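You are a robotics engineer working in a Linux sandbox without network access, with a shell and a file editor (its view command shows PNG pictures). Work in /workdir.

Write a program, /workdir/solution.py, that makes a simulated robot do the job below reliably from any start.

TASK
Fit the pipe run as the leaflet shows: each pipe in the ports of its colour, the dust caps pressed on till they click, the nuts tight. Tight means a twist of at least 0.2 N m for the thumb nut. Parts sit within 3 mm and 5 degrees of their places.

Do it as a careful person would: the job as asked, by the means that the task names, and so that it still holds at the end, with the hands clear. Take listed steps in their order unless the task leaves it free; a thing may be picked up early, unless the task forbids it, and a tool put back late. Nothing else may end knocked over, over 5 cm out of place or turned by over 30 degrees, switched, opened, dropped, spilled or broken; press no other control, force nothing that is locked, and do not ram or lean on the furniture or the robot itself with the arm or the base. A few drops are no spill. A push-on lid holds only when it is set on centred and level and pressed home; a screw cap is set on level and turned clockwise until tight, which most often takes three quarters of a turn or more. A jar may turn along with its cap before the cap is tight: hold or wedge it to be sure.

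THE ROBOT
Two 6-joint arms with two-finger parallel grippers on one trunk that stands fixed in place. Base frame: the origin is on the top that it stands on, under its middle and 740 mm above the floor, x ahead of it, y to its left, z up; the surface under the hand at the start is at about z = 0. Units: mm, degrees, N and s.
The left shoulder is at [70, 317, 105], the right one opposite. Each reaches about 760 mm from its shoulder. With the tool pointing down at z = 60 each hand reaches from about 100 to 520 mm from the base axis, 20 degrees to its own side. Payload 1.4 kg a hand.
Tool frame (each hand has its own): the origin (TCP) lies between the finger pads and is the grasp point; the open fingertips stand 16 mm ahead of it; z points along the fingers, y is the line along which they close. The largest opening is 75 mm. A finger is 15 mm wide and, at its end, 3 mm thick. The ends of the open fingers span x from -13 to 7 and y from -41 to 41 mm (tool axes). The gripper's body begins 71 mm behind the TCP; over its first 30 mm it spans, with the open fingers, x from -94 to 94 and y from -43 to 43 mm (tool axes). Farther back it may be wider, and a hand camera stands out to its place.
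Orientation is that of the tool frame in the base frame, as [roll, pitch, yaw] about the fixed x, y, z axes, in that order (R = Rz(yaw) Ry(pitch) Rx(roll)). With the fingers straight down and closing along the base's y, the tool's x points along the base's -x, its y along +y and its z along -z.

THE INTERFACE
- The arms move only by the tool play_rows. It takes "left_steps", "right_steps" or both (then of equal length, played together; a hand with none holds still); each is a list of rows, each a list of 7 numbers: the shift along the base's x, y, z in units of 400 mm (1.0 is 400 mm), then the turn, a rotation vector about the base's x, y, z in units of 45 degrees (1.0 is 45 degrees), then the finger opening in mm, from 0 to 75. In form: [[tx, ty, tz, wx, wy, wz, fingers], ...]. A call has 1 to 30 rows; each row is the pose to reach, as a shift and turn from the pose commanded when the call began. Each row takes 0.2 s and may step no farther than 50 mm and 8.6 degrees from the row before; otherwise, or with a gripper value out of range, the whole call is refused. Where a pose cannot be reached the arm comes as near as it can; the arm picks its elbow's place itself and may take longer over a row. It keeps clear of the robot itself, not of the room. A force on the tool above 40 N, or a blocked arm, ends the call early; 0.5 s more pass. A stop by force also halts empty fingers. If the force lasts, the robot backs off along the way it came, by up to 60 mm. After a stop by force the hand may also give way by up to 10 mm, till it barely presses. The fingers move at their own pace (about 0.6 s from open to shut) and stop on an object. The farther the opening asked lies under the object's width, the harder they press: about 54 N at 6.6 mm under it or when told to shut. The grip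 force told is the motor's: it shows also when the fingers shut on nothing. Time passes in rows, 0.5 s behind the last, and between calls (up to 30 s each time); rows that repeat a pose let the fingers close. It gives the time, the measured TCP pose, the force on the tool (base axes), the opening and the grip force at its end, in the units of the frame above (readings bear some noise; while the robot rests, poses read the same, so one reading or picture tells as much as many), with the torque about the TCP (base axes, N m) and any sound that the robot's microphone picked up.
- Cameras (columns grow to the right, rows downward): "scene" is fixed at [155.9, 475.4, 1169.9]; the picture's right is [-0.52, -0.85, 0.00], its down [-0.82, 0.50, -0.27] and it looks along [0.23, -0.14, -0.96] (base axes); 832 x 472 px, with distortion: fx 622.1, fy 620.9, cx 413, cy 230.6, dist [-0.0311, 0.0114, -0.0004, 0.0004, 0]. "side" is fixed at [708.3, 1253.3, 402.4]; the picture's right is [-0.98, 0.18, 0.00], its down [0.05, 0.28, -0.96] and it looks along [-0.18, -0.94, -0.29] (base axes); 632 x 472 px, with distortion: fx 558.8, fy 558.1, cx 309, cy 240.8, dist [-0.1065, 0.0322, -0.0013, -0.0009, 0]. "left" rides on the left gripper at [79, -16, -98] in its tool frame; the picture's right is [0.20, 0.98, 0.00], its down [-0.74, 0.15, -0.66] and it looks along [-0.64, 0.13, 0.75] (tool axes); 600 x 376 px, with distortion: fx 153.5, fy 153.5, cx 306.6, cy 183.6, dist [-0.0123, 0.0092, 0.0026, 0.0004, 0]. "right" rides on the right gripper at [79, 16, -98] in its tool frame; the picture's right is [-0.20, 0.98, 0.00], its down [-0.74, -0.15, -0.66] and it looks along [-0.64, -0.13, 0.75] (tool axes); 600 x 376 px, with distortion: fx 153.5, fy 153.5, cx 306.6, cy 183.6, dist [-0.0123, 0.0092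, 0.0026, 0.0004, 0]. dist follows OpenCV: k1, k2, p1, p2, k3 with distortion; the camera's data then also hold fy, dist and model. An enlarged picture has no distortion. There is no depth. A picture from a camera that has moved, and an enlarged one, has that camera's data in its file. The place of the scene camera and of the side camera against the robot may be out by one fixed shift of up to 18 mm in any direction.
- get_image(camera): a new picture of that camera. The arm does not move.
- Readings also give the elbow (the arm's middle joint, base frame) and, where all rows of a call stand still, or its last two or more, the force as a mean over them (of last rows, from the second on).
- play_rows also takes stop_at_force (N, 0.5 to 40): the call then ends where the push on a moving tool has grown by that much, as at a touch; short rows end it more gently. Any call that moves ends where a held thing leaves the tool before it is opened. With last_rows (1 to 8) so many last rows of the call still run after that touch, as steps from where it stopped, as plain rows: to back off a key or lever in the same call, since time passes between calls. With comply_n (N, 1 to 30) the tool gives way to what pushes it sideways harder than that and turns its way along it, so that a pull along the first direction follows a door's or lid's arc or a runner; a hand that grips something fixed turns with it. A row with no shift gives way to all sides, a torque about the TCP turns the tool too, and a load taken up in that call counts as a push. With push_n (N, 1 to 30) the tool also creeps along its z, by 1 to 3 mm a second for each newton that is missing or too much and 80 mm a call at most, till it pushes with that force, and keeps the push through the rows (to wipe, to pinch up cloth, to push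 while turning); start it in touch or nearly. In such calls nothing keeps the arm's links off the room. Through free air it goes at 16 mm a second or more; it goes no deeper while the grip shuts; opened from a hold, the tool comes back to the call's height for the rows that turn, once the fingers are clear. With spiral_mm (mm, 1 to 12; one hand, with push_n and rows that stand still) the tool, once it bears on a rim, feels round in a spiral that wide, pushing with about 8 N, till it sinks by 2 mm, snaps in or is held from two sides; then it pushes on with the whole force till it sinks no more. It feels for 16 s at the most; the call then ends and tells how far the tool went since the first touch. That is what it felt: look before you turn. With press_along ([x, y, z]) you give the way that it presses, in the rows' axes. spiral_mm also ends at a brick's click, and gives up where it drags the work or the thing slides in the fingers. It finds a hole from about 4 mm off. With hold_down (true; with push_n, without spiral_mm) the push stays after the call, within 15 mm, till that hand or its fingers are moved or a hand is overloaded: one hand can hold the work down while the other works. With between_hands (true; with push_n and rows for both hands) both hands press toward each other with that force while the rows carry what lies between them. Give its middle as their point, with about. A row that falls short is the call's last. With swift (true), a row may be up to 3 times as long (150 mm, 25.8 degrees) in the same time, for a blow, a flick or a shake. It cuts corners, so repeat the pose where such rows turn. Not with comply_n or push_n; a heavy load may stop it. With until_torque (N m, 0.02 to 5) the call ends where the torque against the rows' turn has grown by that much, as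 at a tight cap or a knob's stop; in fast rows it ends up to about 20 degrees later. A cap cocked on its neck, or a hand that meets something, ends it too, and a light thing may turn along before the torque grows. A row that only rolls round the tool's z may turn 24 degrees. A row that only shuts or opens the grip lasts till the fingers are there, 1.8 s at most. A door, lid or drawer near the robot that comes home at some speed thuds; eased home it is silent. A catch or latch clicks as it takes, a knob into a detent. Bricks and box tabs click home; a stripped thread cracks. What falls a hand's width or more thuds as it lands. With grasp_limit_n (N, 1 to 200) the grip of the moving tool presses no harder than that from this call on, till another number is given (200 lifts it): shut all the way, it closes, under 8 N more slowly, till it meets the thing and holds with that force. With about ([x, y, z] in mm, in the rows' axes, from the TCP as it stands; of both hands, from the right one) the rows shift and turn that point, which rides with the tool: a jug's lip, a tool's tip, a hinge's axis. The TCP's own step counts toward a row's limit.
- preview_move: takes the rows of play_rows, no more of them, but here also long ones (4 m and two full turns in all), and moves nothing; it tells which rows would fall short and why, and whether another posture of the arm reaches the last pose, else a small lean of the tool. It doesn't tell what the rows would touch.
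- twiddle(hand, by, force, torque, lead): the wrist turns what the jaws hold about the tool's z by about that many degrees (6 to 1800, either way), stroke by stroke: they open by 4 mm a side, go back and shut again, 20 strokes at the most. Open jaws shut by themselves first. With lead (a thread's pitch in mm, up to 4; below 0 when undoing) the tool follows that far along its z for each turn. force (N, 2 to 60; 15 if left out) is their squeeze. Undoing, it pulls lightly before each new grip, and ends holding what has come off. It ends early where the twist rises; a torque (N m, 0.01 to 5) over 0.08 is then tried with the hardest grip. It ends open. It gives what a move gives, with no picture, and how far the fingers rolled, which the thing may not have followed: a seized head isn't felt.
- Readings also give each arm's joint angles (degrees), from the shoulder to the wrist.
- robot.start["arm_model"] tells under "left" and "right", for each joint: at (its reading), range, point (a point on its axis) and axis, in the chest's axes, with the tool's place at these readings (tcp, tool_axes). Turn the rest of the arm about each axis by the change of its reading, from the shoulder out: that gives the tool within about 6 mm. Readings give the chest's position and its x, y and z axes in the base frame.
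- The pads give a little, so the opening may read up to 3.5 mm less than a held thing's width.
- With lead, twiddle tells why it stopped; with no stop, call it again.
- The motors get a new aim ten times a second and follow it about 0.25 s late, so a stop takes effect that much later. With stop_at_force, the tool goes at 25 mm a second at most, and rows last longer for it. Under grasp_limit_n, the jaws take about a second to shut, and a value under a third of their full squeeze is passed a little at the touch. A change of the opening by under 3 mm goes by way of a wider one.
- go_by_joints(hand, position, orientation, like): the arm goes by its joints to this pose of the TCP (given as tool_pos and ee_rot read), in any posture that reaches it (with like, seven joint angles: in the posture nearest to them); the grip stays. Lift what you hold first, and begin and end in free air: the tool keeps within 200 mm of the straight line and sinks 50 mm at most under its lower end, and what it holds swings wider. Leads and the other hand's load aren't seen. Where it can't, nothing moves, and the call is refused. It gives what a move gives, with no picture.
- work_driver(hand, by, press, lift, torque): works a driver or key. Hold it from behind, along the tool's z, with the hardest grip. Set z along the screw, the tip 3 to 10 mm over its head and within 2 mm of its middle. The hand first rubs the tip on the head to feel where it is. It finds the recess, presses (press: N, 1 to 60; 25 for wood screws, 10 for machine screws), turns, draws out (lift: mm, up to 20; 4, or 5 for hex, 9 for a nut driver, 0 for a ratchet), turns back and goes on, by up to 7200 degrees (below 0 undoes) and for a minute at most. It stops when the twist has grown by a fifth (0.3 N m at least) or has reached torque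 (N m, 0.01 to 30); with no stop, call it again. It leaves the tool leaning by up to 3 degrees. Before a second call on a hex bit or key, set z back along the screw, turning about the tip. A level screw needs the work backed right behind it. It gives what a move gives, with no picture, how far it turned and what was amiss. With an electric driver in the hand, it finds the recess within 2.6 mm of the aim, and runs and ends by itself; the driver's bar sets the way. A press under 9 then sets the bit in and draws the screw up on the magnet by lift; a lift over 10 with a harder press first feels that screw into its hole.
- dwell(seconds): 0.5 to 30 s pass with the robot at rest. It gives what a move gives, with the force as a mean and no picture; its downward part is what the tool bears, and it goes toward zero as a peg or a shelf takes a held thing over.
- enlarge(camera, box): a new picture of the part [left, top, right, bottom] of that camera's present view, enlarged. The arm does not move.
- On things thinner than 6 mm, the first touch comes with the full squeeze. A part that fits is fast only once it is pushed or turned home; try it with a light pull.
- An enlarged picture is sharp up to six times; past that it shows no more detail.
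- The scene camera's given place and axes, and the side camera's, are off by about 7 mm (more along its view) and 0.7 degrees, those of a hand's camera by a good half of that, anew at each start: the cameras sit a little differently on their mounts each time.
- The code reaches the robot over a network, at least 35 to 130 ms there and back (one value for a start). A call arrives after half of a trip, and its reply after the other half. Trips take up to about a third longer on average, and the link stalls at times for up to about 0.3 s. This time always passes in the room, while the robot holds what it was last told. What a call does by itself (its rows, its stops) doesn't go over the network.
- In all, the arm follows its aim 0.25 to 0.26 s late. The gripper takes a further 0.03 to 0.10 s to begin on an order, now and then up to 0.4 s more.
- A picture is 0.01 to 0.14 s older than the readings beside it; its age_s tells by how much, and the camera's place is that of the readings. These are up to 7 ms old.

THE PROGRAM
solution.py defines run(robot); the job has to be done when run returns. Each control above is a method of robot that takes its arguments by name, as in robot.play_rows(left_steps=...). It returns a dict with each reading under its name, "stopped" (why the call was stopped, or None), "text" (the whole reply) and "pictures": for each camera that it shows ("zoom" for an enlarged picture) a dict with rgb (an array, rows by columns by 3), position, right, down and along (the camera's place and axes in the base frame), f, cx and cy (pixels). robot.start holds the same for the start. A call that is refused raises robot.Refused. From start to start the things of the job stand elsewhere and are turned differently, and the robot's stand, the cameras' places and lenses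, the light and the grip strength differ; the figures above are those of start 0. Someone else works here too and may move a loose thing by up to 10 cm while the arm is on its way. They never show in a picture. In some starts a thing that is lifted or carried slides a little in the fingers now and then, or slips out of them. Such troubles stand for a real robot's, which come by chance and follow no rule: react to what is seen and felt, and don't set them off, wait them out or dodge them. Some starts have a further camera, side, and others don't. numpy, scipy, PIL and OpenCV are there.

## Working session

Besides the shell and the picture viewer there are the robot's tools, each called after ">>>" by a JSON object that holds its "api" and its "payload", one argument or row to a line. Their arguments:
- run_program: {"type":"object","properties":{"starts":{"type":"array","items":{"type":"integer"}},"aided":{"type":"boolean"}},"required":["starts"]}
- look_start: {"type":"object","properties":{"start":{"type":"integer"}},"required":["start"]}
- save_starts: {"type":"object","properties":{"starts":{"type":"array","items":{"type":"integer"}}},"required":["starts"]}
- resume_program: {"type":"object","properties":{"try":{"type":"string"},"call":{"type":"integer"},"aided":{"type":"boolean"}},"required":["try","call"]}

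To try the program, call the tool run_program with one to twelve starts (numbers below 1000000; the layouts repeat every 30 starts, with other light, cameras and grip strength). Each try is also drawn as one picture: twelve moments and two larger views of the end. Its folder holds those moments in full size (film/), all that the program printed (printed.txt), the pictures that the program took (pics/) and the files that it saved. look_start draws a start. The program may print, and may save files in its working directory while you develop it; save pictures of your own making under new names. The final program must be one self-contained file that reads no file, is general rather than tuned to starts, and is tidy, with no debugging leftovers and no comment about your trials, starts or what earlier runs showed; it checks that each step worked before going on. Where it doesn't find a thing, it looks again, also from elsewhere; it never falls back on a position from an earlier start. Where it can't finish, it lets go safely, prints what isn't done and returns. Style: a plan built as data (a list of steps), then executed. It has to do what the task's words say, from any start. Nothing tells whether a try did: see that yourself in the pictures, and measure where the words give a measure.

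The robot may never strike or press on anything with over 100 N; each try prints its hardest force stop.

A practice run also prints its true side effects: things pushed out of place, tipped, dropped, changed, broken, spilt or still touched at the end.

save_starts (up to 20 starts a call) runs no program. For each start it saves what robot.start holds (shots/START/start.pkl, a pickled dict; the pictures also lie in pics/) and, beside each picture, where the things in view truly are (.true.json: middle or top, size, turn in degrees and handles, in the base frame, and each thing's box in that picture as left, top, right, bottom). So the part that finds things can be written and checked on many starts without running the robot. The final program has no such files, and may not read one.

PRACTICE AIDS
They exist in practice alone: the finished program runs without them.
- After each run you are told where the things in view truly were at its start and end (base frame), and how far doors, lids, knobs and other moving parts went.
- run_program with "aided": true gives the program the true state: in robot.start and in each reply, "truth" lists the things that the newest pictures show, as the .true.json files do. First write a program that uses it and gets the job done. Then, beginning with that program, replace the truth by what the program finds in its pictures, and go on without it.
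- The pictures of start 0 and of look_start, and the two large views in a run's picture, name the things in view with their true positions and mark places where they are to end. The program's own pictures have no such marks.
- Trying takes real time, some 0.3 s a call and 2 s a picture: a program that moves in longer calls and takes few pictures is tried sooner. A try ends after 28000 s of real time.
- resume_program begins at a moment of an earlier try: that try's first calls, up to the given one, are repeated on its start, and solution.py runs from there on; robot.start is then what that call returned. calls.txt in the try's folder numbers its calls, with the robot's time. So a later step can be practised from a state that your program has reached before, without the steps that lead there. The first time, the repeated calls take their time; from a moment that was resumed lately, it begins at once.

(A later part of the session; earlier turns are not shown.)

```bash
cd /workdir && cat src/d_world.py src/e_space.py; cat view.py mv.py ed.py build.py
```

```text
# ---------------------------------------------------------------- what is known of the scene

# What lies between an arm's readings and the truth, with the usual value and spread of each term.
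FOOT, ZEROS, SAG, TIP, MOUNT, LOCAL = slice(0, 6), slice(6, 11), slice(11, 14), slice(14, 17), slice(17, 23), slice(23, 29)
ARM_TERMS = np.array([3, -3, -3, -0.15, -1, 0, 0, 0.3, 0, 0, 0, 0.055, 0.03, 0.3, -1, 0, -2, 1, 0, 3] + [0] * 9, float)
ARM_SPREAD = np.array([9, 5, 3.5, 0.4, 0.6, 0.5, 0.8, 0.8, 3, 2, 3.5, 0.03, 0.06, 0.15, 1.5, 1.5, 1.5,
                       5, 5, 5, 0.35, 0.35, 0.35, 1.0, 1.0, 1.0, 0.25, 0.25, 0.25])


def joint_errors(q, terms):
    shoulder, elbow, wrist = terms[SAG]
    return np.r_[0, terms[ZEROS]] + weight_torques(q) * (0, shoulder, elbow, wrist, wrist, 0)


def arm_ends(hand, terms):
    """The poses that go before and behind the nominal chain."""
    foot = arm_foot(hand)
    return pose(foot) @ nudge(terms[FOOT]) @ pose(-foot), pose(terms[TIP]) @ nudge(terms[LOCAL])


class Thing:
    """Its pose is given in its parent: an arm's tool, another thing, or the bench for None."""

    def __init__(self, kind, T, parent=None):
        self.kind, self.pose, self.parent = kind, T, parent
        self.slot, self.fitted = None, False

    def where(self):
        return self.pose if self.parent is None else self.parent.where() @ self.pose


class Scene:
    """Keeps the things' poses and the arms' calibration, as one Kalman filter over all that the hand cameras see."""

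    def __init__(self, arms):
        self.arms, self.things = arms, []
        for k, arm in enumerate(arms):
            arm.slot = slice(k * len(ARM_TERMS), (k + 1) * len(ARM_TERMS))
        self.cover = np.diag(np.tile(ARM_SPREAD ** 2, len(arms)))

    def put(self, thing, T, parent, spread):
        """Adds the thing, or forgets what was known of it, and gives it this pose."""
        if thing.slot is None:
            thing.slot = slice(len(self.cover), len(self.cover) + 6)
            self.cover = np.pad(self.cover, (0, 6))
        if thing not in self.things:
            self.things.append(thing)
        thing.pose, thing.parent = T, parent
        self.cover[thing.slot, :] = self.cover[:, thing.slot] = 0
        self.cover[thing.slot, thing.slot] = spread
        return thing

    def loosen(self, thing, spread):
        self.cover[thing.slot, thing.slot] += spread

    def drop(self, thing):
        self.things.remove(thing)
        if thing.slot.stop == len(self.cover):
            self.cover, thing.slot = self.cover[:-6, :-6].copy(), None

    def drift(self, arm):
        """The part of the calibration that holds only nearby fades with the way gone since the last look."""
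        gone = nudge_of(inv(arm.last_look) @ arm.where())
        keep = 0.95 * np.exp(-np.linalg.norm(gone[:3]) / 120 - np.linalg.norm(gone[3:]) / 25)
        local = np.arange(len(self.cover))[arm.slot][LOCAL]
        arm.terms[LOCAL] *= keep
        self.cover[local, :] *= keep
        self.cover[:, local] *= keep
        self.cover[local, local] += (1 - keep ** 2) * ARM_SPREAD[LOCAL] ** 2
        arm.last_look = arm.where()

    def sensitivity(self, arm, thing):
        """How the thing seems nudged, as this arm's camera sees it, by an error in each term of the filter."""
        H, back = np.zeros((6, len(self.cover))), inv(thing.where()) @ arm.camera()
        owners = [thing]
        while owners[-1].parent is not None:
            owners.append(owners[-1].parent)
        for owner in owners:
            if isinstance(owner, Thing) and owner.slot is not None:
                H[:, owner.slot] = carry_over(inv(thing.where()) @ owner.where())
        for moved in self.arms:
            if moved is arm or moved in owners:
                for k in range(len(ARM_TERMS)):
                    moved.terms[k] += 0.01
                    H[:, moved.slot.start + k] = nudge_of(back @ inv(arm.camera()) @ thing.where()) / 0.01
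                    moved.terms[k] -= 0.01
        return H

    def in_view(self, arm, but=None):
        """All else that is known, as a list of (solids, pose)."""
        others = [(t.kind.solids, t.where()) for t in self.things if t is not but and t.kind is not ROOM]
        return others + self.robot_solids(arm) * (but is None or but.kind.name != "fingers")

    def robot_solids(self, arm, q=None):
        """The whole robot as a list of (solids, pose), with this arm at the readings q if they are given."""
        return [(POLE, np.eye(4))] + [part for each in self.arms for part in each.solids(q if each is arm else None)]

    def measure(self, arm, thing, pictures, start=None):
        H = self.sensitivity(arm, thing)
        spread = H @ self.cover @ H.T + spread_of(0.02, 0.02, 0.02, 0.005, 0.005, 0.005)
        fit = fit_body(pictures, arm.camera(), thing.kind.solids, thing.where(), spread, self.in_view(arm, thing), start=start)
        fit.sensitivity, fit.spread = H, spread
        return fit

    def accept(self, arm, thing, fit):
        seen = inv(arm.camera()) @ fit.pose
        gain = self.cover @ fit.sensitivity.T @ np.linalg.inv(fit.spread)
        for _ in range(3):
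            change = gain @ nudge_of(inv(thing.where()) @ arm.camera() @ seen)
            for each in self.arms:
                each.terms += change[each.slot]
            for each in self.things:
                each.pose = each.pose @ nudge(change[each.slot])
        left = np.linalg.inv(np.linalg.inv(fit.spread) + 0.3 * fit.info)
        self.cover -= gain @ (fit.spread - left) @ gain.T
        self.cover = (self.cover + self.cover.T) / 2


# ---------------------------------------------------------------- keeping clear

BULK_ALLOWANCE = np.array([0.0, 5.0, 0.0])
POLE = [post(-8, 0, 0, 75, 56), Rod((-8, 0, 0), (-110, 0, 800), 34)]


def foot_solids(hand):
    x, y, _ = arm_foot(hand)
    return [box((x - 38, x + 38), (y - 102, y + 102), (0, 4)), post(x, y, 0, 65, 40), post(x, y, 65, 150, 56)]


class Obstacles:
    """Boxes and cylinders, from a list of (solids, pose)."""

    def __init__(self, scene):
        parts = [(T, *solid.bounds()) for solids, T in scene for solid in solids]
        parts = [(T @ inner, half, is_round) for T, inner, half, is_round in parts if half.min() > 0.6]
        self.frames, self.half, self.round = (np.array(column) for column in zip(*parts))

    def distances(self, points, rows=slice(None)):
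        """From each obstacle to each point."""
        frames, half = self.frames[rows], self.half[rows, None, :]
        local = np.abs((points - frames[:, None, :3, 3]) @ frames[:, :3, :3])
        is_round = self.round[rows]
        local[is_round, :, 0] = np.hypot(local[is_round, :, 0], local[is_round, :, 1])
        local -= half
        local[is_round, :, 1] = -99
        return np.sqrt((np.maximum(local, 0) ** 2).sum(-1)) + np.minimum(local.max(-1), 0)

    def gap(self, balls, enough=25.0):
        """The least gap to any of the balls, if under enough."""
        middle = balls[:, :3].mean(0)
        reach = (np.linalg.norm(balls[:, :3] - middle, axis=1) + balls[:, 3]).max()
        near = np.nonzero(self.distances(middle[None])[:, 0] < reach + enough)[0]
        return min(enough, (self.distances(balls[:, :3], near) - balls[:, 3]).min()) if len(near) else enough


def place_balls(T, balls):
    return np.c_[place(T, balls[:, :3]), balls[:, 3]]


class Space:
    """The room that one arm has while the other rests, with its fingers at some opening and perhaps a load between them."""

    def __init__(self, scene, arm, opening, ignore=None, load=None):
        self.arm = arm
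        self.things = [(t.kind.solids, t.where()) for t in scene.things if t is not ignore and t.parent is not arm]
        fixed = [(POLE, np.eye(4))] + [(foot_solids(a.hand), arm_ends(a.hand, a.terms)[0]) for a in scene.arms]
        for other in scene.arms:
            if other is not arm:
                tool = other.where(other.rest)
                balls = np.vstack([other.link_balls(other.rest), place_balls(tool, gripper_balls(other.hand, 0)[-6:])])
                fixed += [([post(x, y, z - r, z + r, r + 8) for x, y, z, r in balls], np.eye(4)),
                          ([box((-100, 18), (-72, 72), (-95, 20))], tool)]
        self.obstacles = Obstacles(self.things + fixed)
        balls = gripper_balls(arm.hand, opening)
        self.groups = [balls[balls[:, 2] > -20], balls[balls[:, 2] <= -20]] + ([] if load is None else [load])

    def gaps(self, q):
        """The room around the fingers, that around the rest of the arm with its load, and the height over the bench."""
        T, links = self.arm.where(q), self.arm.link_balls(q)
        fingers, *rest = [place_balls(T, balls) for balls in self.groups]
        hand = np.vstack([fingers] + rest)
        own = np.linalg.norm(hand[::3, None, :3] - links[None, :4, :3], axis=-1) - hand[::3, None, 3] - links[:4, 3]
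        bulk = min([own.min()] + [self.obstacles.gap(balls) for balls in rest + [links[2:]]])
        return np.array([self.obstacles.gap(fingers), bulk, (hand[:, 2] - hand[:, 3]).min()])

    def gap(self, q):
        """The room for travel, for which a third of the height over the bench counts."""
        return (self.gaps(q) * (1, 1, 1 / 3)).min() if joint_room(q) > -1 else -99.0

    def open_between(self, a, b, margin):
        steps = self.arm.rows_between(a, b, 22.0, 6.0)[:-1]
        return all(self.gap(q) >= margin for q in steps[len(steps) // 2::-1] + steps[len(steps) // 2 + 1:]) if steps else True

    def gate(self, q):
        """Readings a little above or behind q at which the arm has room all round, or as much as can be had."""
        T, first = self.arm.where(q), self.gap(q)
        best, most = q, first
        for by in (12, 25, 45, 70):
            for other in self.arm.joints(np.array([raised(T, by), backed(T, by)])):
                if most < 16 and self.gap(other) > most + 2 and self.open_between(q, other, first - 1):
                    best, most = other, self.gap(other)
        return best

    def route(self, start, goal):
        """Joint readings to pass on a short way from start to goal that keeps clear of everything."""
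        margin = min(14.0, max(2.0, min(self.gap(start), self.gap(goal)) - 1.5))
        if self.open_between(start, goal, margin):
            return [goal]
        for scatter in (0, 25, 80):
            nodes = [start, goal] + [q for q in self.stopovers(start, goal, scatter) if self.gap(q) >= margin + 4]
            nodes = np.array(nodes)
            lengths = np.linalg.norm((nodes[:, None] - nodes) * (1, 1.3, 1, 0.6, 0.6, 0.3), axis=-1) + 4
            checked = {(0, 1)}
            lengths[0, 1] = lengths[1, 0] = np.inf
            for _ in range(60):
                before = dijkstra(lengths, indices=0, return_predecessors=True)[1]
                if before[1] < 0:
                    break
                way = [1]
                while way[0] != 0:
                    way.insert(0, before[way[0]])
                for i, j in zip(way, way[1:]):
                    if (i, j) not in checked and not self.open_between(nodes[i], nodes[j], margin):
                        lengths[i, j] = lengths[j, i] = np.inf
                        break
                    checked.add((i, j))
                else:
                    return list(nodes[way[1:]])
        raise Trouble(f"no free way for the {self.arm.hand} arm")

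    def stopovers(self, start, goal, scatter):
        """Postures raised above the straight way and drawn in toward the arm's foot, and some at random."""
        hand, found = self.arm.hand, []
        for share in (0.0, 0.5, 1.0):
            q = start + share * (goal - start)
            T, inward = forward(hand, q), -turn((0, 0, q[0]))[:, 0]
            found += [inverse(hand, shifted(T, up * UP + back * inward)) for up in (25, 55, 95, 150) for back in (0, 70, 160)]
            found.append(np.r_[q[0], HOME[1:5], q[5]])
        found = [np.clip(q, JOINT_LOW + 3, JOINT_HIGH - 3) for q in found if np.isfinite(q).all()]
        chance = np.random.default_rng(scatter)
        return found + [found[chance.integers(len(found))] + chance.normal(0, (20, 12, 12, 12, 20, 45)) for _ in range(scatter)]
# python3 view.py rundir [filter words...] : overlays of logged fits -> v/a.png ; options c=cols s=scale n=from:to raw
from dev import *
def run_log(r): return pickle.load(open(f'/workdir/runs/{r}/log.pkl','rb'))
def run_pic(r,call):
    F=sorted(glob.glob(f'/workdir/runs/{r}/pics/*_zoom.png'),key=lambda f:int(os.path.basename(f).split('_')[0]))
    C=[int(l.split()[0]) for l in open(f'/workdir/runs/{r}/calls.txt') if 'enlarge' in l]
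    return Picture(load(F[C.index(call)-len(C)]))
def overlay(r,n,k=0,raw=False,scale=1):
    p=run_pic(r,n['pics'][k]);K=all_kinds();solids=gripper_solids(n['width']) if n['kind']=='fingers' else K[n['kind']].solids
    others=[(K[a].solids,T) for a,T in n['others'] if a!='room']+([] if n['kind']=='fingers' else [(gripper_solids(n['width']),n['tool'])])
    if raw: return cv2.resize(p.rgb[...,::-1],None,fx=scale,fy=scale,interpolation=cv2.INTER_CUBIC)
    return draw(p,n['camera'],solids,n['pose'],others,scale,col=(255,0,255) if n['seen'] else (255,255,0),spacing=7)
if __name__=='__main__':
    r=sys.argv[1];o=dict(a.split('=') for a in sys.argv[2:] if '=' in a);w=[a for a in sys.argv[2:] if '=' not in a and a!='raw']
    lo,hi=map(int,o.get('n','0:99999').split(':'))
    N=[n for n in run_log(r)['notes'] if lo<=n['call']<=hi and all(any(y in n['tag']+' '+n['kind']+(' ok' if n['seen'] else ' NO') for y in x.split('|')) for x in w)][:int(o.get('m',24))]
    sc=float(o.get('s',0.6));ims=[];lab=[]
    for n in N:
        for k in range(len(n['pics'])):
            ims.append(overlay(r,n,k,'raw' in sys.argv,max(1,sc)));lab.append(f"{n['pics'][k]} {n['kind']} {n['support']:.2f}")
    mont(ims,'/workdir/v/a.png',int(o.get('c',4)),min(sc,1),lab);print(len(ims))
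# python3 mv.py cols scale [raw] run:call ... : overlays for listed (run, picture call) pairs -> v/a.png
from view import *
c,sc=int(sys.argv[1]),float(sys.argv[2]);ims=[];lab=[]
for a in sys.argv[3:]:
    if a=='raw': continue
    r,calls=a.split(':');N=run_log(r)['notes']
    for call in map(int,calls.split(',')):
        n=[n for n in N if call in n['pics']]
        if n: ims.append(overlay(r,n[-1],n[-1]['pics'].index(call),'raw' in sys.argv,max(1,sc)));lab.append(f"{r[9:]}:{call} {n[-1]['support']:.2f}")
        else: ims.append(cv2.resize(run_pic(r,call).rgb[...,::-1],None,fx=max(1,sc),fy=max(1,sc)));lab.append(f"{r[9:]}:{call}")
mont(ims,'/workdir/v/a.png',c,min(sc,1),lab)
def sub(f,a,b,all=False):
    f='/workdir/src/'+f if '/' not in f else f
    s=open(f).read(); assert a in s,(f,a); open(f,'w').write(s.replace(a,b) if all else s.replace(a,b,1))
def cut(f,a,b,new):
    "replace from the start of a up to (not including) b"
    f='/workdir/src/'+f if '/' not in f else f
    s=open(f).read(); i=s.index(a); j=s.index(b,i+1) if b else len(s); open(f,'w').write(s[:i]+new+s[j:])
import sys,glob,pickle,base64
# python3 build.py [tail.py|final] [rundir call]: library + tail -> solution.py ; with rundir+call embeds that snapshot as RESUME
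a=sys.argv[1:];final=a[:1]==['final']
files=sorted(glob.glob('/workdir/src/[a-%s]_*.py'%('x' if final else 'y')))
src=''.join(open(f).read() for f in files)
if not final:
    if len(a)>2:
        S=pickle.load(open(f'/workdir/runs/{a[1]}/log.pkl','rb'))['snaps'][int(a[2])];print(S[0])
        src+=f"\nRESUME = base64.b64decode({base64.b64encode(S[1])!r})\nDBG['calls'] = {int(a[2])}\n"
    else: src+="\nRESUME = None\n"
src+=open(a[0] if a and not final else '/workdir/src/z_run.py').read()
if final: src=''.join(l for l in src.splitlines(True) if '#dbg' not in l)
open('/workdir/solution.py','w').write(src);compile(src,'solution.py','exec');print(len(src.splitlines()),'lines')
```

```bash
cd /workdir && for s in 5; do grep -n "SNAP 15" -A 400 runs/013_start$s/log.txt | grep -v "step\|shows\|turned" | cut -c1-170 | head -90; done
```

```text
581:[630 840s] SNAP 15 thumb nut
582-[630 840s] plan thumb nut direct right 5.87 relay None
583-[630 840s] carry right [  0. -20.   0.] [-3.08  0.   22.43] from [ 244. -254.    0.] to [360.  26.  98.]
584-[633 847s] correct r thumb nut pic [633] ok sup 0.61 n 119 moved [-1.4 -0.8  0.  -0.   0.  -0. ] at [ 243. -254.    0.]
585-[635 849s] correct r thumb nut pic [635] ok sup 0.64 n 126 moved [-0.   0.4  0.5 -0.   0.  -0. ] at [ 243. -254.    1.]
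586-[636 851s] grasp miss [-1.18  0.44  1.9 ] push 0.86
587-[637 852s] grasp miss [ 0.82  0.63 -0.33] push -0.67
588-[638 854s] closed 25.80 51.40 off [ 0.56 -0.   -0.54 -0.   -0.11  0.  ]
589-[640 856s] hold across 0.67 sup 0.67 [ 2.18  0.   -0.95  0.03 -0.32  0.  ] 
590-[640 856s] correct r thumb nut pic [640] ok sup 0.65 n 113 moved [ 0.6  0.2 -0.2 -0.   0.2 -0. ] at [ 244. -254.   26.]
591-[640 856s] off plan [ 0.01  0.16 -0.19  0.03  0.05 -0.01] room [22.7  15.57] gap [  4.32  25.   102.4 ]
592-[644 862s] hold across 0.52 sup 0.72 [ 1.11 -0.1  -0.21  0.05 -0.38  0.  ] 
593-[644 862s] correct r thumb nut pic [644] ok sup 0.72 n 109 moved [ 0.2 -0.1 -0.1  0.1 -0.1  0. ] at [359.  26. 122.]
594-[645 862s] correct r base plate pic [645] ok sup 0.60 n 149 moved [ 0.4 -1.6 -0.9 -0.  -0.1 -0.1] at [303. -20.  -1.]
595-[647 864s] hold across 0.14 sup 0.69 [ 0.98 -0.02 -0.7   0.04 -0.36  0.  ] 
596-[647 864s] correct r thumb nut pic [647] ok sup 0.68 n 103 moved [ 0.2 -0.  -0.1  0.1 -0.1 -0. ] at [360.  25. 111.]
597-[648 864s] correct r base plate pic [648] ok sup 0.60 n 117 moved [-0.4  0.1  0.4 -0.   0.1 -0.1] at [305. -19.   1.]
609-[661 882s] nut pulled 7.72 0.49 [ -6.5 -10.7  -9.1] ['heard: snap']
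610-[663 885s] stroke 18 [ -34.36   -4.52 -161.66]
611-[668 894s] correct r base plate pic [668] ok sup 0.62 n 70 moved [-0.5  0.7 -0.5  0.1  0.1  0.1] at [305. -19.  -0.]
612-[669 896s] grasp miss [-0.66 -0.31 -0.64] push -8.10
635-[744 1119s] STOPPED stopped in row 6 (right hand): the held thing left the tool; the commanded pose is now the measured one [5.4 6.4 3.5] 25.70 t: 1119.0
636-left_tool_pos: [59.2, 452.0, 205.2]
637-left_ee_rot: [-180.0, 25.6, -88.9]
638-left_force: [1.0, -0.4, -0.2]
639-left_moment: [0.03, 0.02, -0.03]
640-left_grip_width: 21.0
641-left_grasp_force: 0.0
642-left_joint angles: [-90.1, -35.6, 0.0, 110.7, 79.3, 90.4, 0.8]
643-left_elbow: [60.0, 165.1, 321.8]
644-right_tool_pos: 
645-[745 1120s] TROUBLE nut the right arm was stopped: stopped in row 6 (right hand): the held thing left the tool; the commanded pose is now the measured one
646-[747 1123s] stroke 18 [ -34.36   -4.52 -161.66]
647-[752 1131s] correct r base plate pic [752] ok sup 0.57 n 82 moved [-0.  -0.7 -0.2 -0.1 -0.   0. ] at [304. -20.  -0.]
648-[753 1133s] grasp miss [-1.68 -0.25 -0.81] push -8.86
650-[759 1151s] STOPPED stopped in row 16 (right hand): the held thing left the tool; the commanded pose is now the measured one [4.1 7.3 3.3] 25.00 t: 1150.6
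651-left_tool_pos: [59.3, 452.0, 205.2]
652-left_ee_rot: [179.9, 25.6, -89.0]
653-left_force: [-0.2, -0.4, 0.2]
654-left_moment: [0.01, 0.04, 0.01]
655-left_grip_width: 21.0
656-left_grasp_force: 0.0
657-left_joint angles: [-90.1, -35.6, 0.0, 110.7, 79.3, 90.5, 0.9]
658-left_elbow: [60.0, 165.1, 321.8]
659-right_tool_pos: [3
660-[760 1152s] TROUBLE nut the right arm was stopped: stopped in row 16 (right hand): the held thing left the tool; the commanded pose is now the measured one
661-[762 1154s] stroke 18 [ -34.36   -4.52 -161.66]
662-[767 1163s] correct r base plate pic [767] ok sup 0.55 n 78 moved [ 0.2 -0.5 -0.6 -0.   0.  -0. ] at [304. -20.  -0.]
663-[768 1165s] grasp miss [ 0.29 -2.44  0.12] push -7.76
664-[769 1166s] grasp miss [ 1.5  -0.95 -0.06] push -1.02
665-[771 1171s] STOPPED stopped in row 16 (right hand): the held thing left the tool; the commanded pose is now the measured one [4.3 6.2 3.2] 25.20 t: 1171.1
666-left_tool_pos: [59.2, 452.0, 205.2]
667-left_ee_rot: [-180.0, 25.6, -88.9]
668-left_force: [1.1, -0.8, -0.6]
669-left_moment: [0.01, 0.01, 0.02]
670-left_grip_width: 21.0
671-left_grasp_force: 0.0
672-left_joint angles: [-90.1, -35.6, 0.0, 110.7, 79.3, 90.4, 0.8]
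673-left_elbow: [60.0, 165.1, 321.8]
674-right_tool_pos: [
675-[772 1172s] TROUBLE nut the right arm was stopped: stopped in row 16 (right hand): the held thing left the tool; the commanded pose is now the measured one
676-[774 1175s] TROUBLE Trouble the thumb nut does not go down tight
677-[780 1184s] correct r base plate pic [780] ok sup 0.67 n 387 moved [-0.9 -1.3  1.3 -0.1  0.   0.2] at [303. -19.   1.]
678-[783 1187s] correct r base plate pic [783] ok sup 0.60 n 259 moved [ 0.7 -0.5  0.8 -0.1 -0.1 -0. ] at [304. -20.   1.]
679-[788 1190s] correct r base plate pic [788] ok sup 0.60 n 371 moved [-2.8 -3.7  1.7 -0.1  0.2  0.4] at [301. -17.   2.]
```

```bash
cd /workdir && sed -n 612,635p runs/013_start5/log.txt | cut -c1-200; sed -n 648,650p runs/013_start5/log.txt | cut -c1-200;  for s in 3 5 7 9 10 11 12 13 17; do echo "== $s"; grep -n "SNAP 15" -A 800 runs/013_start$s/log.txt | grep "SNAP\|TROUBLE\|twist [0-9.]* turned\|SEATED\|stroke\|nut pulled\|ON RIM" | sed 's/the right arm was stopped: stopped in//; s/the left arm was stopped: stopped in//; s/; the commanded.*//' | cut -d- -f2- | cut -c1-120; done
```

```text
[669 896s] grasp miss [-0.66 -0.31 -0.64] push -8.10
[671 902s] turned 0.35 twist 0.12 lag [ 0.58  1.22 -1.27  1.18 -1.13 -1.26] M [-0.04, 0.09, 0.09] 25.80 28.70
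[675 914s] turned 0.71 twist 0.13 lag [ 0.55  1.12 -0.72  0.78 -0.74 -1.3 ] M [0.08, 0.05, 0.06] 25.80 25.70
[679 927s] turned 1.06 twist 0.12 lag [ 0.41  1.25 -1.04  0.96 -0.73 -1.24] M [0.02, 0.02, 0.06] 26.10 28.20
[683 940s] turned 1.42 twist 0.09 lag [ 0.38  1.36 -1.1   1.03 -0.29 -1.06] M [-0.06, 0.15, 0.09] 26.20 28.00
[687 952s] turned 1.77 twist 0.12 lag [ 0.57  1.01 -0.47  0.56 -0.82 -1.23] M [-0.01, 0.18, 0.09] 26.10 29.80
[691 964s] turned 2.12 twist 0.12 lag [ 0.59  1.22 -0.84  0.81 -1.04 -1.24] M [-0.02, 0.14, 0.07] 25.90 24.60
[695 977s] turned 2.48 twist 0.12 lag [ 0.5   1.17 -0.84  0.81 -0.88 -1.23] M [0.07, 0.05, 0.1] 26.00 24.90
[699 990s] turned 2.83 twist 0.09 lag [ 0.58  0.8  -0.1   0.23 -1.   -1.08] M [0.04, 0.17, 0.09] 25.90 28.30
[703 1002s] turned 3.19 twist 0.08 lag [ 0.49  1.25 -0.72  0.66 -0.79 -1.01] M [0.06, 0.05, 0.11] 25.90 28.10
[707 1015s] turned 3.54 twist 0.12 lag [ 0.55  1.05 -0.38  0.5  -0.73 -1.24] M [0.01, 0.23, 0.1] 26.20 30.00
[711 1028s] turned 3.90 twist 0.12 lag [ 0.56  1.1  -0.67  0.69 -0.89 -1.26] M [-0.04, 0.17, 0.05] 25.90 28.70
[715 1040s] turned 4.25 twist 0.11 lag [ 0.66  0.81 -0.28  0.39 -0.96 -1.17] M [0.05, 0.12, 0.11] 25.70 23.40
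[719 1053s] turned 4.60 twist 0.10 lag [ 0.66  0.83 -0.11  0.31 -1.01 -1.16] M [0.07, 0.13, 0.09] 26.20 29.60
[723 1063s] turned 4.79 twist 0.15 lag [ 0.47 -0.93 -1.28  1.05 -0.84 -1.4 ] M [-0.03, 0.07, 0.09] 26.00 30.40
[724 1066s] turned 4.96 twist 0.12 lag [ 0.57  1.04 -0.37  0.51 -0.84 -1.26] M [-0.04, 0.2, 0.07] 26.00 29.90
[728 1077s] turned 5.15 twist 0.17 lag [ 0.46 -1.11 -1.17  1.02 -0.86 -1.54] M [-0.09, -0.01, 0.11] 25.90 25.00
[729 1080s] turned 5.31 twist 0.13 lag [ 0.57  1.   -0.43  0.57 -0.78 -1.3 ] M [-0.06, 0.16, 0.1] 25.90 24.70
[733 1090s] turned 5.50 twist 0.17 lag [ 0.45 -1.21 -1.09  0.83 -0.88 -1.52] M [-0.01, 0.02, 0.12] 25.70 23.50
[734 1093s] turned 5.67 twist 0.12 lag [ 0.55  1.15 -0.8   0.84 -0.79 -1.25] M [0.04, 0.05, 0.09] 25.70 24.30
[738 1104s] turned 5.85 twist 0.20 lag [ 0.54 -1.11 -1.08  0.74 -1.03 -1.7 ] M [-0.06, -0.03, 0.16] 26.00 28.90
[739 1107s] turned 6.02 twist 0.24 lag [ 0.77  1.02 -0.64  1.21  0.38 -1.87] M [-0.01, 0.03, 0.18] 25.40 26.30
[743 1117s] turned 6.21 twist 0.28 lag [ 0.66 -1.48 -0.82  2.62 -1.02 -2.07] M [-0.01, 0.14, 0.25] 25.30 24.30
[744 1119s] STOPPED stopped in row 6 (right hand): the held thing left the tool; the commanded pose is now the measured one [5.4 6.4 3.5] 25.70 t: 1119.0
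[753 1133s] grasp miss [-1.68 -0.25 -0.81] push -8.86
[755 1139s] turned 0.35 twist 0.23 lag [ 0.47  1.25 -1.17  1.09 -0.97 -1.81] M [0.2, 0.1, 0.3] 26.40 29.60
[759 1151s] STOPPED stopped in row 16 (right hand): the held thing left the tool; the commanded pose is now the measured one [4.1 7.3 3.3] 25.00 t: 1150.6
== 3
598:[649 848s] SNAP 15 thumb nut
[676 886s] nut pulled 6.70 0.55 [ -8.3  -2.3 -10.2] ['heard: snap']
[678 889s] stroke 27 [  -0.    -0.  -127.5]
[735 1078s] twist 0.44 turned 0.18 0.39
[736 1079s] twist 0.80 turned 1.24 0.56
[741 1083s] SEATED thumb nut [-0.46]
[741 1083s] SNAP 16 thumb nut
[769 1126s] nut pulled 6.38 1.03 [-6.2 -0.3 -8.2] ['heard: snap']
[771 1129s] stroke 27 [  -0.    -0.  -142.5]
[834 1330s] twist 0.44 turned 0.15 0.39
[835 1331s] twist 0.80 turned 0.68 0.66
[840 1335s] SEATED thumb nut [-0.34]
[840 1335s] SNAP 17 thumb nut
[869 1379s] nut pulled 6.45 0.74 [ -3.9  -4.  -11.7] ['heard: snap']
[871 1382s] stroke 27 [  -0.   -0. -115.]
[931 1575s] twist 0.44 turned 0.17 0.39
[932 1577s] twist 0.80 turned 1.04 0.60
[937 1581s] SEATED thumb nut [0.5]
[937 1581s] SNAP 18 thumb nut
[961 1619s] nut pulled 9.96 1.32 [-0.8 -2.  -9.4] ['heard: snap']
[963 1622s] stroke 27 [   0.   -0. -135.]
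[963 1622s] TROUBLE nut the right arm cannot go straight on
[965 1625s] stroke 27 [   0.   -0. -135.]
[965 1625s] TROUBLE nut the right arm cannot go straight on
[967 1628s] stroke 27 [   0.   -0. -135.]
[967 1628s] TROUBLE nut the right arm cannot go straight on
[969 1630s] TROUBLE Trouble the thumb nut does not go down tight
== 5
581:[630 840s] SNAP 15 thumb nut
[661 882s] nut pulled 7.72 0.49 [ -6.5 -10.7  -9.1] ['heard: snap']
[663 885s] stroke 18 [ -34.36   -4.52 -161.66]
[745 1120s] TROUBLE nut  row 6 (right hand): the held thing left the tool
[747 1123s] stroke 18 [ -34.36   -4.52 -161.66]
[760 1152s] TROUBLE nut  row 16 (right hand): the held thing left the tool
[762 1154s] stroke 18 [ -34.36   -4.52 -161.66]
[772 1172s] TROUBLE nut  row 16 (right hand): the held thing left the tool
[774 1175s] TROUBLE Trouble the thumb nut does not go down tight
== 7
619:[680 876s] SNAP 15 thumb nut
[708 913s] nut pulled 6.76 0.83 [-8.6  0.5 -8.9] ['heard: snap']
[710 916s] stroke 27 [  -0.     0.  -147.5]
[772 1113s] twist 0.44 turned 0.16 0.39
[773 1115s] twist 0.80 turned 0.63 0.67
[778 1119s] SEATED thumb nut [-1.14]
[778 1119s] SNAP 16 thumb nut
[808 1162s] nut pulled 5.55 1.15 [-6.3 -1.2 -7.4] ['heard: snap']
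[810 1165s] stroke 27 [  -0.    0. -165.]
[868 1354s] twist 0.44 turned 0.76 0.29
[869 1355s] twist 0.80 turned 2.20 0.39
[870 1356s] twist 0.80 turned 1.65 0.49
[871 1358s] twist 0.80 turned 1.30 0.55
[875 1364s] TROUBLE nut  row 7 (left hand): the held thing left the tool
[877 1368s] stroke 27 [  -0.    0. -165.]
[886 1383s] TROUBLE nut  row 15 (left hand): the held thing left the tool
[888 1386s] stroke 27 [  -0.    0. -165.]
[897 1401s] TROUBLE nut  row 17 (left hand): the held thing left the tool
[899 1404s] TROUBLE Trouble the thumb nut does not go down tight
== 9
683:[774 1028s] SNAP 15 thumb nut
[806 1088s] nut pulled 7.83 0.82 [-9.3  2.9 -8.3] ['heard: snap']
[808 1091s] stroke 27 [  0.  -0. 180.]
[865 1278s] twist 0.44 turned 0.29 0.37
[866 1279s] twist 0.80 turned 1.38 0.54
[867 1280s] twist 0.80 turned 1.26 0.56
[868 1282s] twist 0.80 turned 1.14 0.58
[873 1286s] SEATED thumb nut [-0.85]
[873 1286s] SNAP 16 thumb nut
[889 1314s] TROUBLE Trouble  row 9 (left hand): the held thing left the tool
[956 1415s] nut pulled 6.87 0.77 [-8.8  2.6 -6.7] ['heard: snap']
[958 1418s] stroke 27 [  0.   0. 170.]
[1018 1613s] TROUBLE nut  row 11 (left hand): the held thing left the tool
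[1020 1616s] stroke 27 [  0.   0. 170.]
[1028 1631s] TROUBLE nut  row 17 (left hand): the held thing left the tool
[1030 1634s] stroke 27 [  0.   0. 170.]
[1039 1652s] TROUBLE nut  row 29 (left hand): the held thing left the tool
[1041 1655s] TROUBLE Trouble the thumb nut does not go down tight
== 10
872:[966 1178s] SNAP 15 thumb nut
[996 1222s] nut pulled 6.75 1.04 [ -8.5  -1.2 -14.2] ['heard: snap']
[998 1225s] stroke 27 [  -0.    0. -135.]
[1056 1416s] twist 0.44 turned 0.32 0.36
[1057 1417s] twist 0.80 turned 1.84 0.46
[1058 1418s] twist 0.80 turned 1.83 0.46
[1059 1420s] twist 0.80 turned 1.70 0.48
[1063 1426s] TROUBLE nut  row 6 (right hand): the held thing left the tool
[1065 1429s] stroke 27 [  -0.    0. -135.]
[1074 1445s] TROUBLE nut  row 16 (right hand): the held thing left the tool
[1076 1448s] stroke 27 [  -0.    0. -135.]
[1085 1463s] TROUBLE nut  row 16 (right hand): the held thing left the tool
[1087 1466s] TROUBLE Trouble the thumb nut does not go down tight
== 11
698:[727 901s] SNAP 15 thumb nut
[731 915s] TROUBLE Lost the thumb nut is not where it was
[740 938s] TROUBLE Lost the thumb nut is not where it was
[752 963s] TROUBLE Lost the thumb nut is not where it was
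[764 987s] TROUBLE Lost the thumb nut is not where it was
[776 1010s] TROUBLE Lost the thumb nut is not where it was
[788 1034s] TROUBLE Lost the thumb nut is not where it was
[800 1058s] TROUBLE Lost the thumb nut is not where it was
[812 1082s] TROUBLE Lost the thumb nut is not where it was
== 12
658:[732 1007s] SNAP 15 thumb nut
[740 1031s] TROUBLE Lost the thumb nut is not where it was
[751 1053s] TROUBLE Lost the thumb nut is not where it was
[786 1106s] nut pulled 7.00 0.61 [ -9.1   3.8 -10.2] ['heard: snap']
[788 1109s] stroke 27 [  -0.    0. -160.]
[846 1303s] twist 0.44 turned 0.28 0.37
[847 1304s] twist 0.80 turned 1.12 0.58
[852 1309s] SEATED thumb nut [-1.07]
[852 1309s] SNAP 16 thumb nut
[885 1358s] nut pulled 7.19 0.78 [-5.9 -9.5 -7.7] ['heard: snap']
[887 1361s] stroke 12 [ -48.95   -1.07 -170.71]
[887 1361s] TROUBLE nut the right arm cannot go straight on
[889 1364s] stroke 12 [ -48.95   -1.07 -170.71]
[1009 1640s] TROUBLE nut  row 8 (right hand): the held thing left the tool
[1011 1643s] stroke 13 [ -46.95   -4.11 -163.74]
[1020 1659s] TROUBLE nut  row 12 (right hand): the held thing left the tool
[1022 1662s] TROUBLE Trouble the thumb nut does not go down tight
== 13
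726:[790 1014s] SNAP 15 thumb nut
[809 1050s] TROUBLE Trouble the thumb nut sits badly in the fingers
[860 1118s] nut pulled 7.09 0.50 [-6.8  2.1 -8.8] ['heard: snap']
[862 1120s] stroke 27 [   0.     0.  -167.5]
[869 1133s] TROUBLE nut something is in the way of the fingers at the thumb nut
[871 1135s] stroke 27 [   0.     0.  -167.5]
[876 1141s] TROUBLE nut something is in the way of the fingers at the thumb nut
[878 1143s] stroke 27 [   0.     0.  -167.5]
[883 1149s] TROUBLE nut something is in the way of the fingers at the thumb nut
[885 1152s] TROUBLE Trouble the thumb nut does not go down tight
== 17
658:[733 977s] SNAP 15 thumb nut
[768 1032s] nut pulled 5.75 1.23 [-8.2  4.1 -7.8] ['heard: snap']
[770 1035s] stroke 27 [  5.5   -1.09 157.41]
[777 1048s] TROUBLE nut something is in the way of the fingers at the thumb nut
[779 1050s] stroke 27 [  5.24  -1.4  149.92]
[836 1238s] twist 0.44 turned 1.11 0.22
[837 1240s] twist 0.80 turned 2.61 0.32
[838 1241s] twist 0.80 turned 1.73 0.48
[839 1242s] twist 0.80 turned 1.07 0.59
[844 1246s] SEATED thumb nut [0.62]
[844 1246s] SNAP 16 thumb nut
[880 1299s] nut pulled 7.07 0.62 [-7.2 -9.  -8.2] ['heard: snap', 'heard: pop', 'heard: snap']
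[882 1302s] stroke 19 [ -27.39   -5.45 -155.36]
[959 1516s] TROUBLE nut  row 11 (right hand): the held thing left the tool
[961 1519s] stroke 19 [ -27.39   -5.45 -155.36]
[972 1535s] TROUBLE nut  row 10 (right hand): the held thing left the tool
[974 1538s] stroke 19 [ -27.39   -5.45 -155.36]
[984 1554s] TROUBLE nut  row 18 (right hand): the held thing left the tool
[986 1557s] TROUBLE Trouble the thumb nut does not go down tight
```

```bash
cd /workdir && for s in 0 1 3 5 7 9 10 11 12 13 14 17; do echo "== $s"; awk '/SNAP 15/{exit} {print}' runs/013_start$s/log.txt | grep  "TROUBLE\|SLID\|ON RIM\|pop'" | sed 's/the right arm was stopped: stopped in//; s/the left arm was stopped: stopped in//; s/; the commanded.*//' | cut -c1-130 | head -14; done; grep -h "" runs/013_start9/log.txt | sed -n 745,765p | cut -c1-160
```

```text
== 0
[55 54s] TROUBLE Trouble no way found to bring the dust cap to its place
[56 54s] TROUBLE Trouble no way found to bring the dust cap to its place
== 1
[89 124s] TROUBLE Trouble the base plate does not show where it should
[356 470s] hold across 1.89 sup 0.58 [-1.42 -0.23  1.29 -0.45  1.02  0.13] SLID
[391 509s] hold across 1.66 sup 0.65 [ 0.08 -0.12  0.81 -1.49  0.13 -0.26] SLID
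[395 516s] hold across 1.51 sup 0.61 [-0.6   0.02  0.9  -1.53  0.64  0.18] SLID
[407 527s] ON RIM 0.00 0.00 [-0.09  0.16 11.96 -0.09  0.66 11.84]
[419 539s] ON RIM 0.00 0.00 [-0.   -0.1  13.57 -0.01  0.01 12.16]
[429 548s] ON RIM 0.00 1.50 [-1.22  1.74 13.78 -1.23  1.96 11.92]
[431 549s] hold across 2.06 sup 0.63 [-0.52 -0.14  0.38 -2.76  0.31  0.05] SLID
[444 563s] ON RIM 0.00 -1.50 [-0.18 -2.28 14.4  -0.19 -1.72 12.41]
[458 577s] hold across 1.54 sup 0.63 [-0.13  0.08 -0.15  0.53  0.63  0.13] SLID
[458 577s] ON RIM 1.50 0.00 [ 0.28 -0.06 14.6   0.27  0.69 12.56]
[473 592s] ON RIM -1.50 0.00 [-2.65  0.79 15.43 -2.67  1.19 12.75]
[475 594s] hold across 1.91 sup 0.65 [ 0.84  0.09 -0.88  1.95 -0.43 -0.22] SLID
[488 607s] ON RIM 0.00 3.00 [-0.5   2.04 13.2  -0.5   2.5  12.18]
== 3
[297 402s] hold across 2.76 sup 0.70 [-1.81  0.2   1.84 -2.87  0.67  0.24] SLID
[369 495s] hold across 1.63 sup 0.65 [-0.52  0.    1.01  0.16 -0.43 -0.11] SLID
[409 551s] hold across 3.79 sup 0.69 [ 1.7   0.13 -1.48 -0.1  -5.46 -0.07] SLID
[501 669s] hold across 2.48 sup 0.70 [-0.69  0.03  1.64  0.28 -0.41  0.02] SLID
[507 673s] hold across 2.30 sup 0.73 [ 0.16 -0.07  0.9   0.27 -0.5  -0.05] SLID
[517 684s] hold across 1.58 sup 0.71 [ 0.09 -0.16 -0.79 -0.33  0.22 -0.12] SLID
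[538 715s] hold across 2.50 sup 0.84 [-0.77  0.08  1.68  0.1  -0.42  0.01] SLID
[541 717s] hold across 1.92 sup 0.84 [ 0.09  0.04  0.49  0.08 -0.51 -0.  ] SLID
[559 734s] hold across 1.76 sup 0.73 [ 0.18 -0.12 -0.88 -0.07  0.33 -0.09] SLID
[621 816s] hold across 2.16 sup 0.69 [ 2.07 -0.01  1.16  0.03 -0.33 -0.26] SLID
== 5
[490 660s] hold across 1.55 sup 0.82 [-0.01 -0.53 -0.23  0.13  0.12 -0.41] SLID
[510 684s] hold across 1.56 sup 0.77 [-0.01  0.44  0.34  0.37 -0.04  0.25] SLID
== 7
[429 563s] hold across 3.32 sup 0.66 [-0.7  -0.11 -1.59 -0.02  1.93 -0.12] SLID
[531 702s] hold across 1.58 sup 0.70 [-0.14  0.15  0.81  0.19 -0.28  0.1 ] SLID
[545 717s] hold across 2.23 sup 0.77 [-0.19  0.32 -0.48  0.74  0.34  0.22] SLID
[567 744s] hold across 1.73 sup 0.78 [-0.28 -0.33  1.66 -0.67  0.06 -0.11] SLID
[610 798s] hold across 6.70 sup 0.75 [-0.65  0.1  -2.9  -0.05  4.7   0.51] SLID
== 9
[185 254s] ON RIM 0.00 0.00 [ 0.19 -0.53 11.2 ]
[349 470s] hold across 1.70 sup 0.61 [-0.4  -0.16  1.63 -0.75  1.15  0.21] SLID
[387 519s] hold across 5.26 sup 0.59 [ 0.76 -0.39 -0.19  6.91 -1.13  0.2 ] SLID
[409 549s] hold across 1.53 sup 0.66 [ 0.46  0.06  1.28 -1.16  0.14 -0.22] SLID
[414 560s] hold across 2.36 sup 0.58 [-0.63 -0.18  0.59  0.69  1.28  0.11] SLID
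[480 641s] hold across 1.66 sup 0.61 [-0.75 -0.13  0.97  1.08  0.91  0.  ] SLID
[495 655s] ON RIM 0.00 0.00 [ 0.38  0.58 13.59  0.37  0.34 11.93]
[522 696s] TROUBLE Lost the brown block is not where it was
[644 874s] hold across 4.70 sup 0.75 [ 0.35 -0.39  1.93  3.44 -0.75 -0.43] SLID
[647 879s] hold across 4.88 sup 0.58 [-1.38  0.89  0.4  -0.23  1.41  0.66] SLID
[650 881s] hold across 2.23 sup 0.64 [-0.15  0.18 -0.04 -2.01  0.36  0.08] SLID
[662 894s] hold across 1.52 sup 0.62 [-0.12  0.2   0.27  0.98  0.14  0.08] SLID
[679 914s] hold across 3.65 sup 0.71 [-0.58 -0.34  2.4  -0.21 -0.55 -0.38] SLID
[682 921s] hold across 2.86 sup 0.60 [-0.12  0.18  0.3  -2.59  0.16  0.11] SLID
== 10
[213 275s] ON RIM 0.00 0.00 [-0.03  0.09  9.11]
[380 496s] hold across 2.21 sup 0.59 [-0.98 -0.43  1.9   1.66  1.22 -0.27] SLID
[416 542s] hold across 3.54 sup 0.58 [ 0.55 -0.11  1.54 -0.47 -0.96 -0.01] SLID
[431 556s] hold across 2.13 sup 0.64 [-0.42 -0.17 -0.79  0.39  0.64 -0.11] SLID
[480 616s] TROUBLE Lost the brown block is not where it was
[539 694s] hold across 5.83 sup 0.74 [-2.07 -0.13 -1.54  0.19  1.25 -0.02] SLID
[542 702s] hold across 2.63 sup 0.50 [-0.64 -0.53  1.69 -0.55 -0.2  -0.3 ] SLID
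[558 718s] hold across 1.97 sup 0.61 [-0.36 -0.05 -0.27 -1.06  0.4  -0.01] SLID
[558 718s] ON RIM 0.00 0.00 [-1.41  0.14 13.5  -1.43  0.15  9.98]
[578 738s] ON RIM 0.00 0.00 [ 0.19 -0.53 12.06  0.18 -0.35  9.49]
[586 745s] hold across 1.96 sup 0.55 [-0.48 -0.1  -0.36 -0.    0.5  -0.07] SLID
[602 762s] hold across 2.33 sup 0.58 [ 0.    0.24 -0.67 -0.72  0.61  0.08] SLID
[602 762s] ON RIM 0.00 1.50 [-1.08  0.47 14.43 -1.16 -0.15  7.84]
[611 770s] hold across 3.03 sup 0.54 [-0.39 -0.05 -0.56  2.31  0.51 -0.11] SLID
== 11
[56 69s] hold across 1.53 sup 0.79 [ 1.64  0.39  0.26  0.12 -1.98 -0.  ] SLID
[269 336s] hold across 2.71 sup 0.54 [ 0.13  0.97  0.77  0.33 -0.43  0.55] SLID
[306 382s] hold across 1.77 sup 0.75 [-0.53 -0.11  0.33  1.25  0.84 -0.03] SLID
[345 432s] hold across 2.35 sup 0.60 [-0.78 -0.06  1.63  0.37 -0.5  -0.13] SLID
[350 443s] hold across 2.19 sup 0.66 [-0.23 -0.25 -0.66 -0.73  0.67 -0.09] SLID
[364 457s] ON RIM 0.00 0.00 [-0.58 -0.69 12.86 -0.58 -0.6  14.26]
[373 466s] ON RIM 0.00 0.00 [-0.55 -1.07 12.8  -0.56 -0.94 14.62]
[382 474s] ON RIM 0.00 1.50 [-1.15  0.99 12.93 -1.15  0.8  14.06]
[395 488s] ON RIM 0.00 -1.50 [-1.2  -2.83 12.46 -1.2  -2.2  13.18]
[413 507s] hold across 1.65 sup 0.59 [-2.29 -0.06  0.78  0.6   0.83  0.13] SLID
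[413 507s] ON RIM 1.50 0.00 [-1.98  0.37 12.57 -1.99  1.12 12.01]
[425 519s] ON RIM -1.50 0.00 [-1.85 -0.68 12.86 -1.85 -0.41 14.07]
[433 527s] ON RIM 0.00 3.00 [-0.52  1.22 12.75 -0.52  1.17 13.86]
[447 541s] ON RIM 0.00 -3.00 [-0.56 -4.84 12.76 -0.57 -4.66 14.4 ]
== 12
[444 628s] hold across 1.64 sup 0.79 [-0.24 -0.03  0.39 -1.59  0.25 -0.28] SLID
[577 812s] hold across 1.55 sup 0.81 [ 0.34  0.19 -0.01 -1.32  0.05  0.11] SLID
[619 863s] hold across 1.95 sup 0.75 [-0.22 -0.3   0.7  -0.88  0.28 -0.26] SLID
[635 882s] ON RIM 0.00 0.00 [-0.33 -1.63 12.06 -0.35 -0.57  8.61]
== 13
[187 248s] ON RIM 0.00 0.00 [ 0.77  0.51 11.01]
[199 260s] ON RIM 0.00 0.00 [0.57 0.26 9.36]
[208 268s] ON RIM 0.00 1.50 [0.19 1.63 8.94]
[219 279s] ON RIM 0.00 -1.50 [-0.17 -1.49  9.24]
[338 431s] hold across 1.65 sup 0.65 [ 1.68 -0.11 -0.41  0.11 -0.56  0.16] SLID
[413 516s] hold across 1.83 sup 0.77 [-0.02 -0.12  0.56 -1.88  0.17 -0.24] SLID
[472 589s] ON RIM 0.00 0.00 [-1.05  0.62 17.09 -1.06  2.83 16.31]
[536 670s] TROUBLE Lost the brown block is not where it was
[624 795s] hold across 2.81 sup 0.69 [-0.36  0.32  0.13  1.32  0.63  0.14] SLID
[665 841s] hold across 2.23 sup 0.64 [-0.79  0.19  0.66 -1.71  0.39  0.15] SLID
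== 14
[180 239s] ON RIM 0.00 0.00 [-0.1  -0.13  9.54]
[359 469s] TROUBLE Trouble  row 7 (left hand): the held thing left the tool
[373 494s] TROUBLE Trouble something is in the way of the fingers at the blue pipe
[388 521s] TROUBLE Trouble something is in the way of the fingers at the blue pipe
[403 547s] TROUBLE Trouble something is in the way of the fingers at the blue pipe
[418 571s] TROUBLE Trouble something is in the way of the fingers at the blue pipe
[433 594s] TROUBLE Trouble something is in the way of the fingers at the blue pipe
[448 618s] TROUBLE Trouble something is in the way of the fingers at the blue pipe
[463 642s] TROUBLE Trouble something is in the way of the fingers at the blue pipe
== 17
[235 326s] press 3 [-0.01 -0.08 -2.51 -0.01 -0.47 -2.68] F [-1.1 -1.6  3. ] push 2.26 ['heard: snap', 'heard: pop', 'heard: snap']
[251 350s] TROUBLE Trouble something is in the way of the fingers at the black block
[380 524s] hold across 1.77 sup 0.73 [-0.28 -0.03  0.29  2.29  0.2   0.11] SLID
[441 598s] TROUBLE Lost the brown block is not where it was
[501 682s] hold across 3.26 sup 0.63 [ 2.35  0.3  -3.42 -0.36 -6.06 -0.34] SLID
[504 687s] hold across 15.29 sup 0.67 [  8.25  -0.04 -13.76   0.06 -20.37  -0.09] SLID
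[519 713s] TROUBLE Trouble the right arm fell short
[675 913s] press 3 [-0.08 -0.39 -1.69 -0.08 -0.8  -2.17] F [0.4 5.6 9.8] push 2.25 ['heard: snap', 'heard: pop', 'heard: snap']
[712 956s] ON RIM 0.00 0.00 [ 0.48  0.82 24.96  0.48  0.84 24.17]
[728 973s] press 3 [-0.78 -1.68 -0.25 -0.78 -1.62 -0.82] F [-0.8 -1.5  5.1] push 2.06 ['heard: snap', 'heard: pop', 'heard: snap']
[886 1309s] hold across 0.12 sup 0.48 [ 0.58  0.11 -0.85 -0.06 -0.61 -0.01] 
[886 1309s] correct l thumb nut pic [886] ok sup 0.47 n 115 moved [-0.1  0.  -0.5 -0.  -0.2 -0. ] at [341. -70.  27.]
[886 1309s] off plan [ 1.04  0.05 -0.53  0.04  0.1  -0.  ] room [18.08 11.44] gap [  4.1   25.   102.15]
[888 1313s] STOPPED stopped in row 9 (left hand): the held thing left the tool; the commanded pose is now the measured one [-6.5  6.1 -3.8] 0.20 t: 1313.3
left_tool_pos: [366.1, 31.7, 134.4]
left_ee_rot: [-179.8, 9.9, 123.3]
left_force: [-6.5, 6.1, -3.8]
left_moment: [0.09, -0.03, 0.05]
left_grip_width: 0.2
left_grasp_force: 45.6
left_joint angles: [41.7, 32.6, 0.0, 59.4, 78.5, 87.3, -14.8]
left_elbow: [180.4, 193.5, 328.6]
right_tool_pos: [
[889 1314s] TROUBLE Trouble the left arm was stopped: stopped in row 9 (left hand): the held thing left the tool; the commanded pose is now the measured one
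[894 1323s] correct l base plate pic [894] ok sup 0.60 n 486 moved [ 0.8 -0.5 -0.2 -0.3 -0.4  0.1] at [301. 126.  -0.]
[899 1337s] correct r base plate pic [899] ok sup 0.74 n 369 moved [ 0.9  0.2 -0.1  0.  -0.1 -0. ] at [302. 126.  -0.]
[903 1346s] correct l base plate pic [903] ok sup 0.61 n 491 moved [-0.4 -0.4  0.3  0.   0.2 -0.2] at [301. 127.   0.]
[911 1357s] correct r base plate pic [911] ok sup 0.76 n 406 moved [ 0.2 -0.5 -0.7 -0.  -0.1  0. ] at [301. 126.  -1.]
[917 1366s] correct l base plate pic [917] ok sup 0.57 n 382 moved [-1.1 -1.1  0.9 -0.1  0.1 -0.2] at [300. 128.   1.]
[919 1366s] plan thumb nut direct left 6.30 relay None
[919 1366s] carry left [  0. -16.   0.] [-2.48  0.   22.31] from [438. -50.   0.] to [357.  82.  98.]
```

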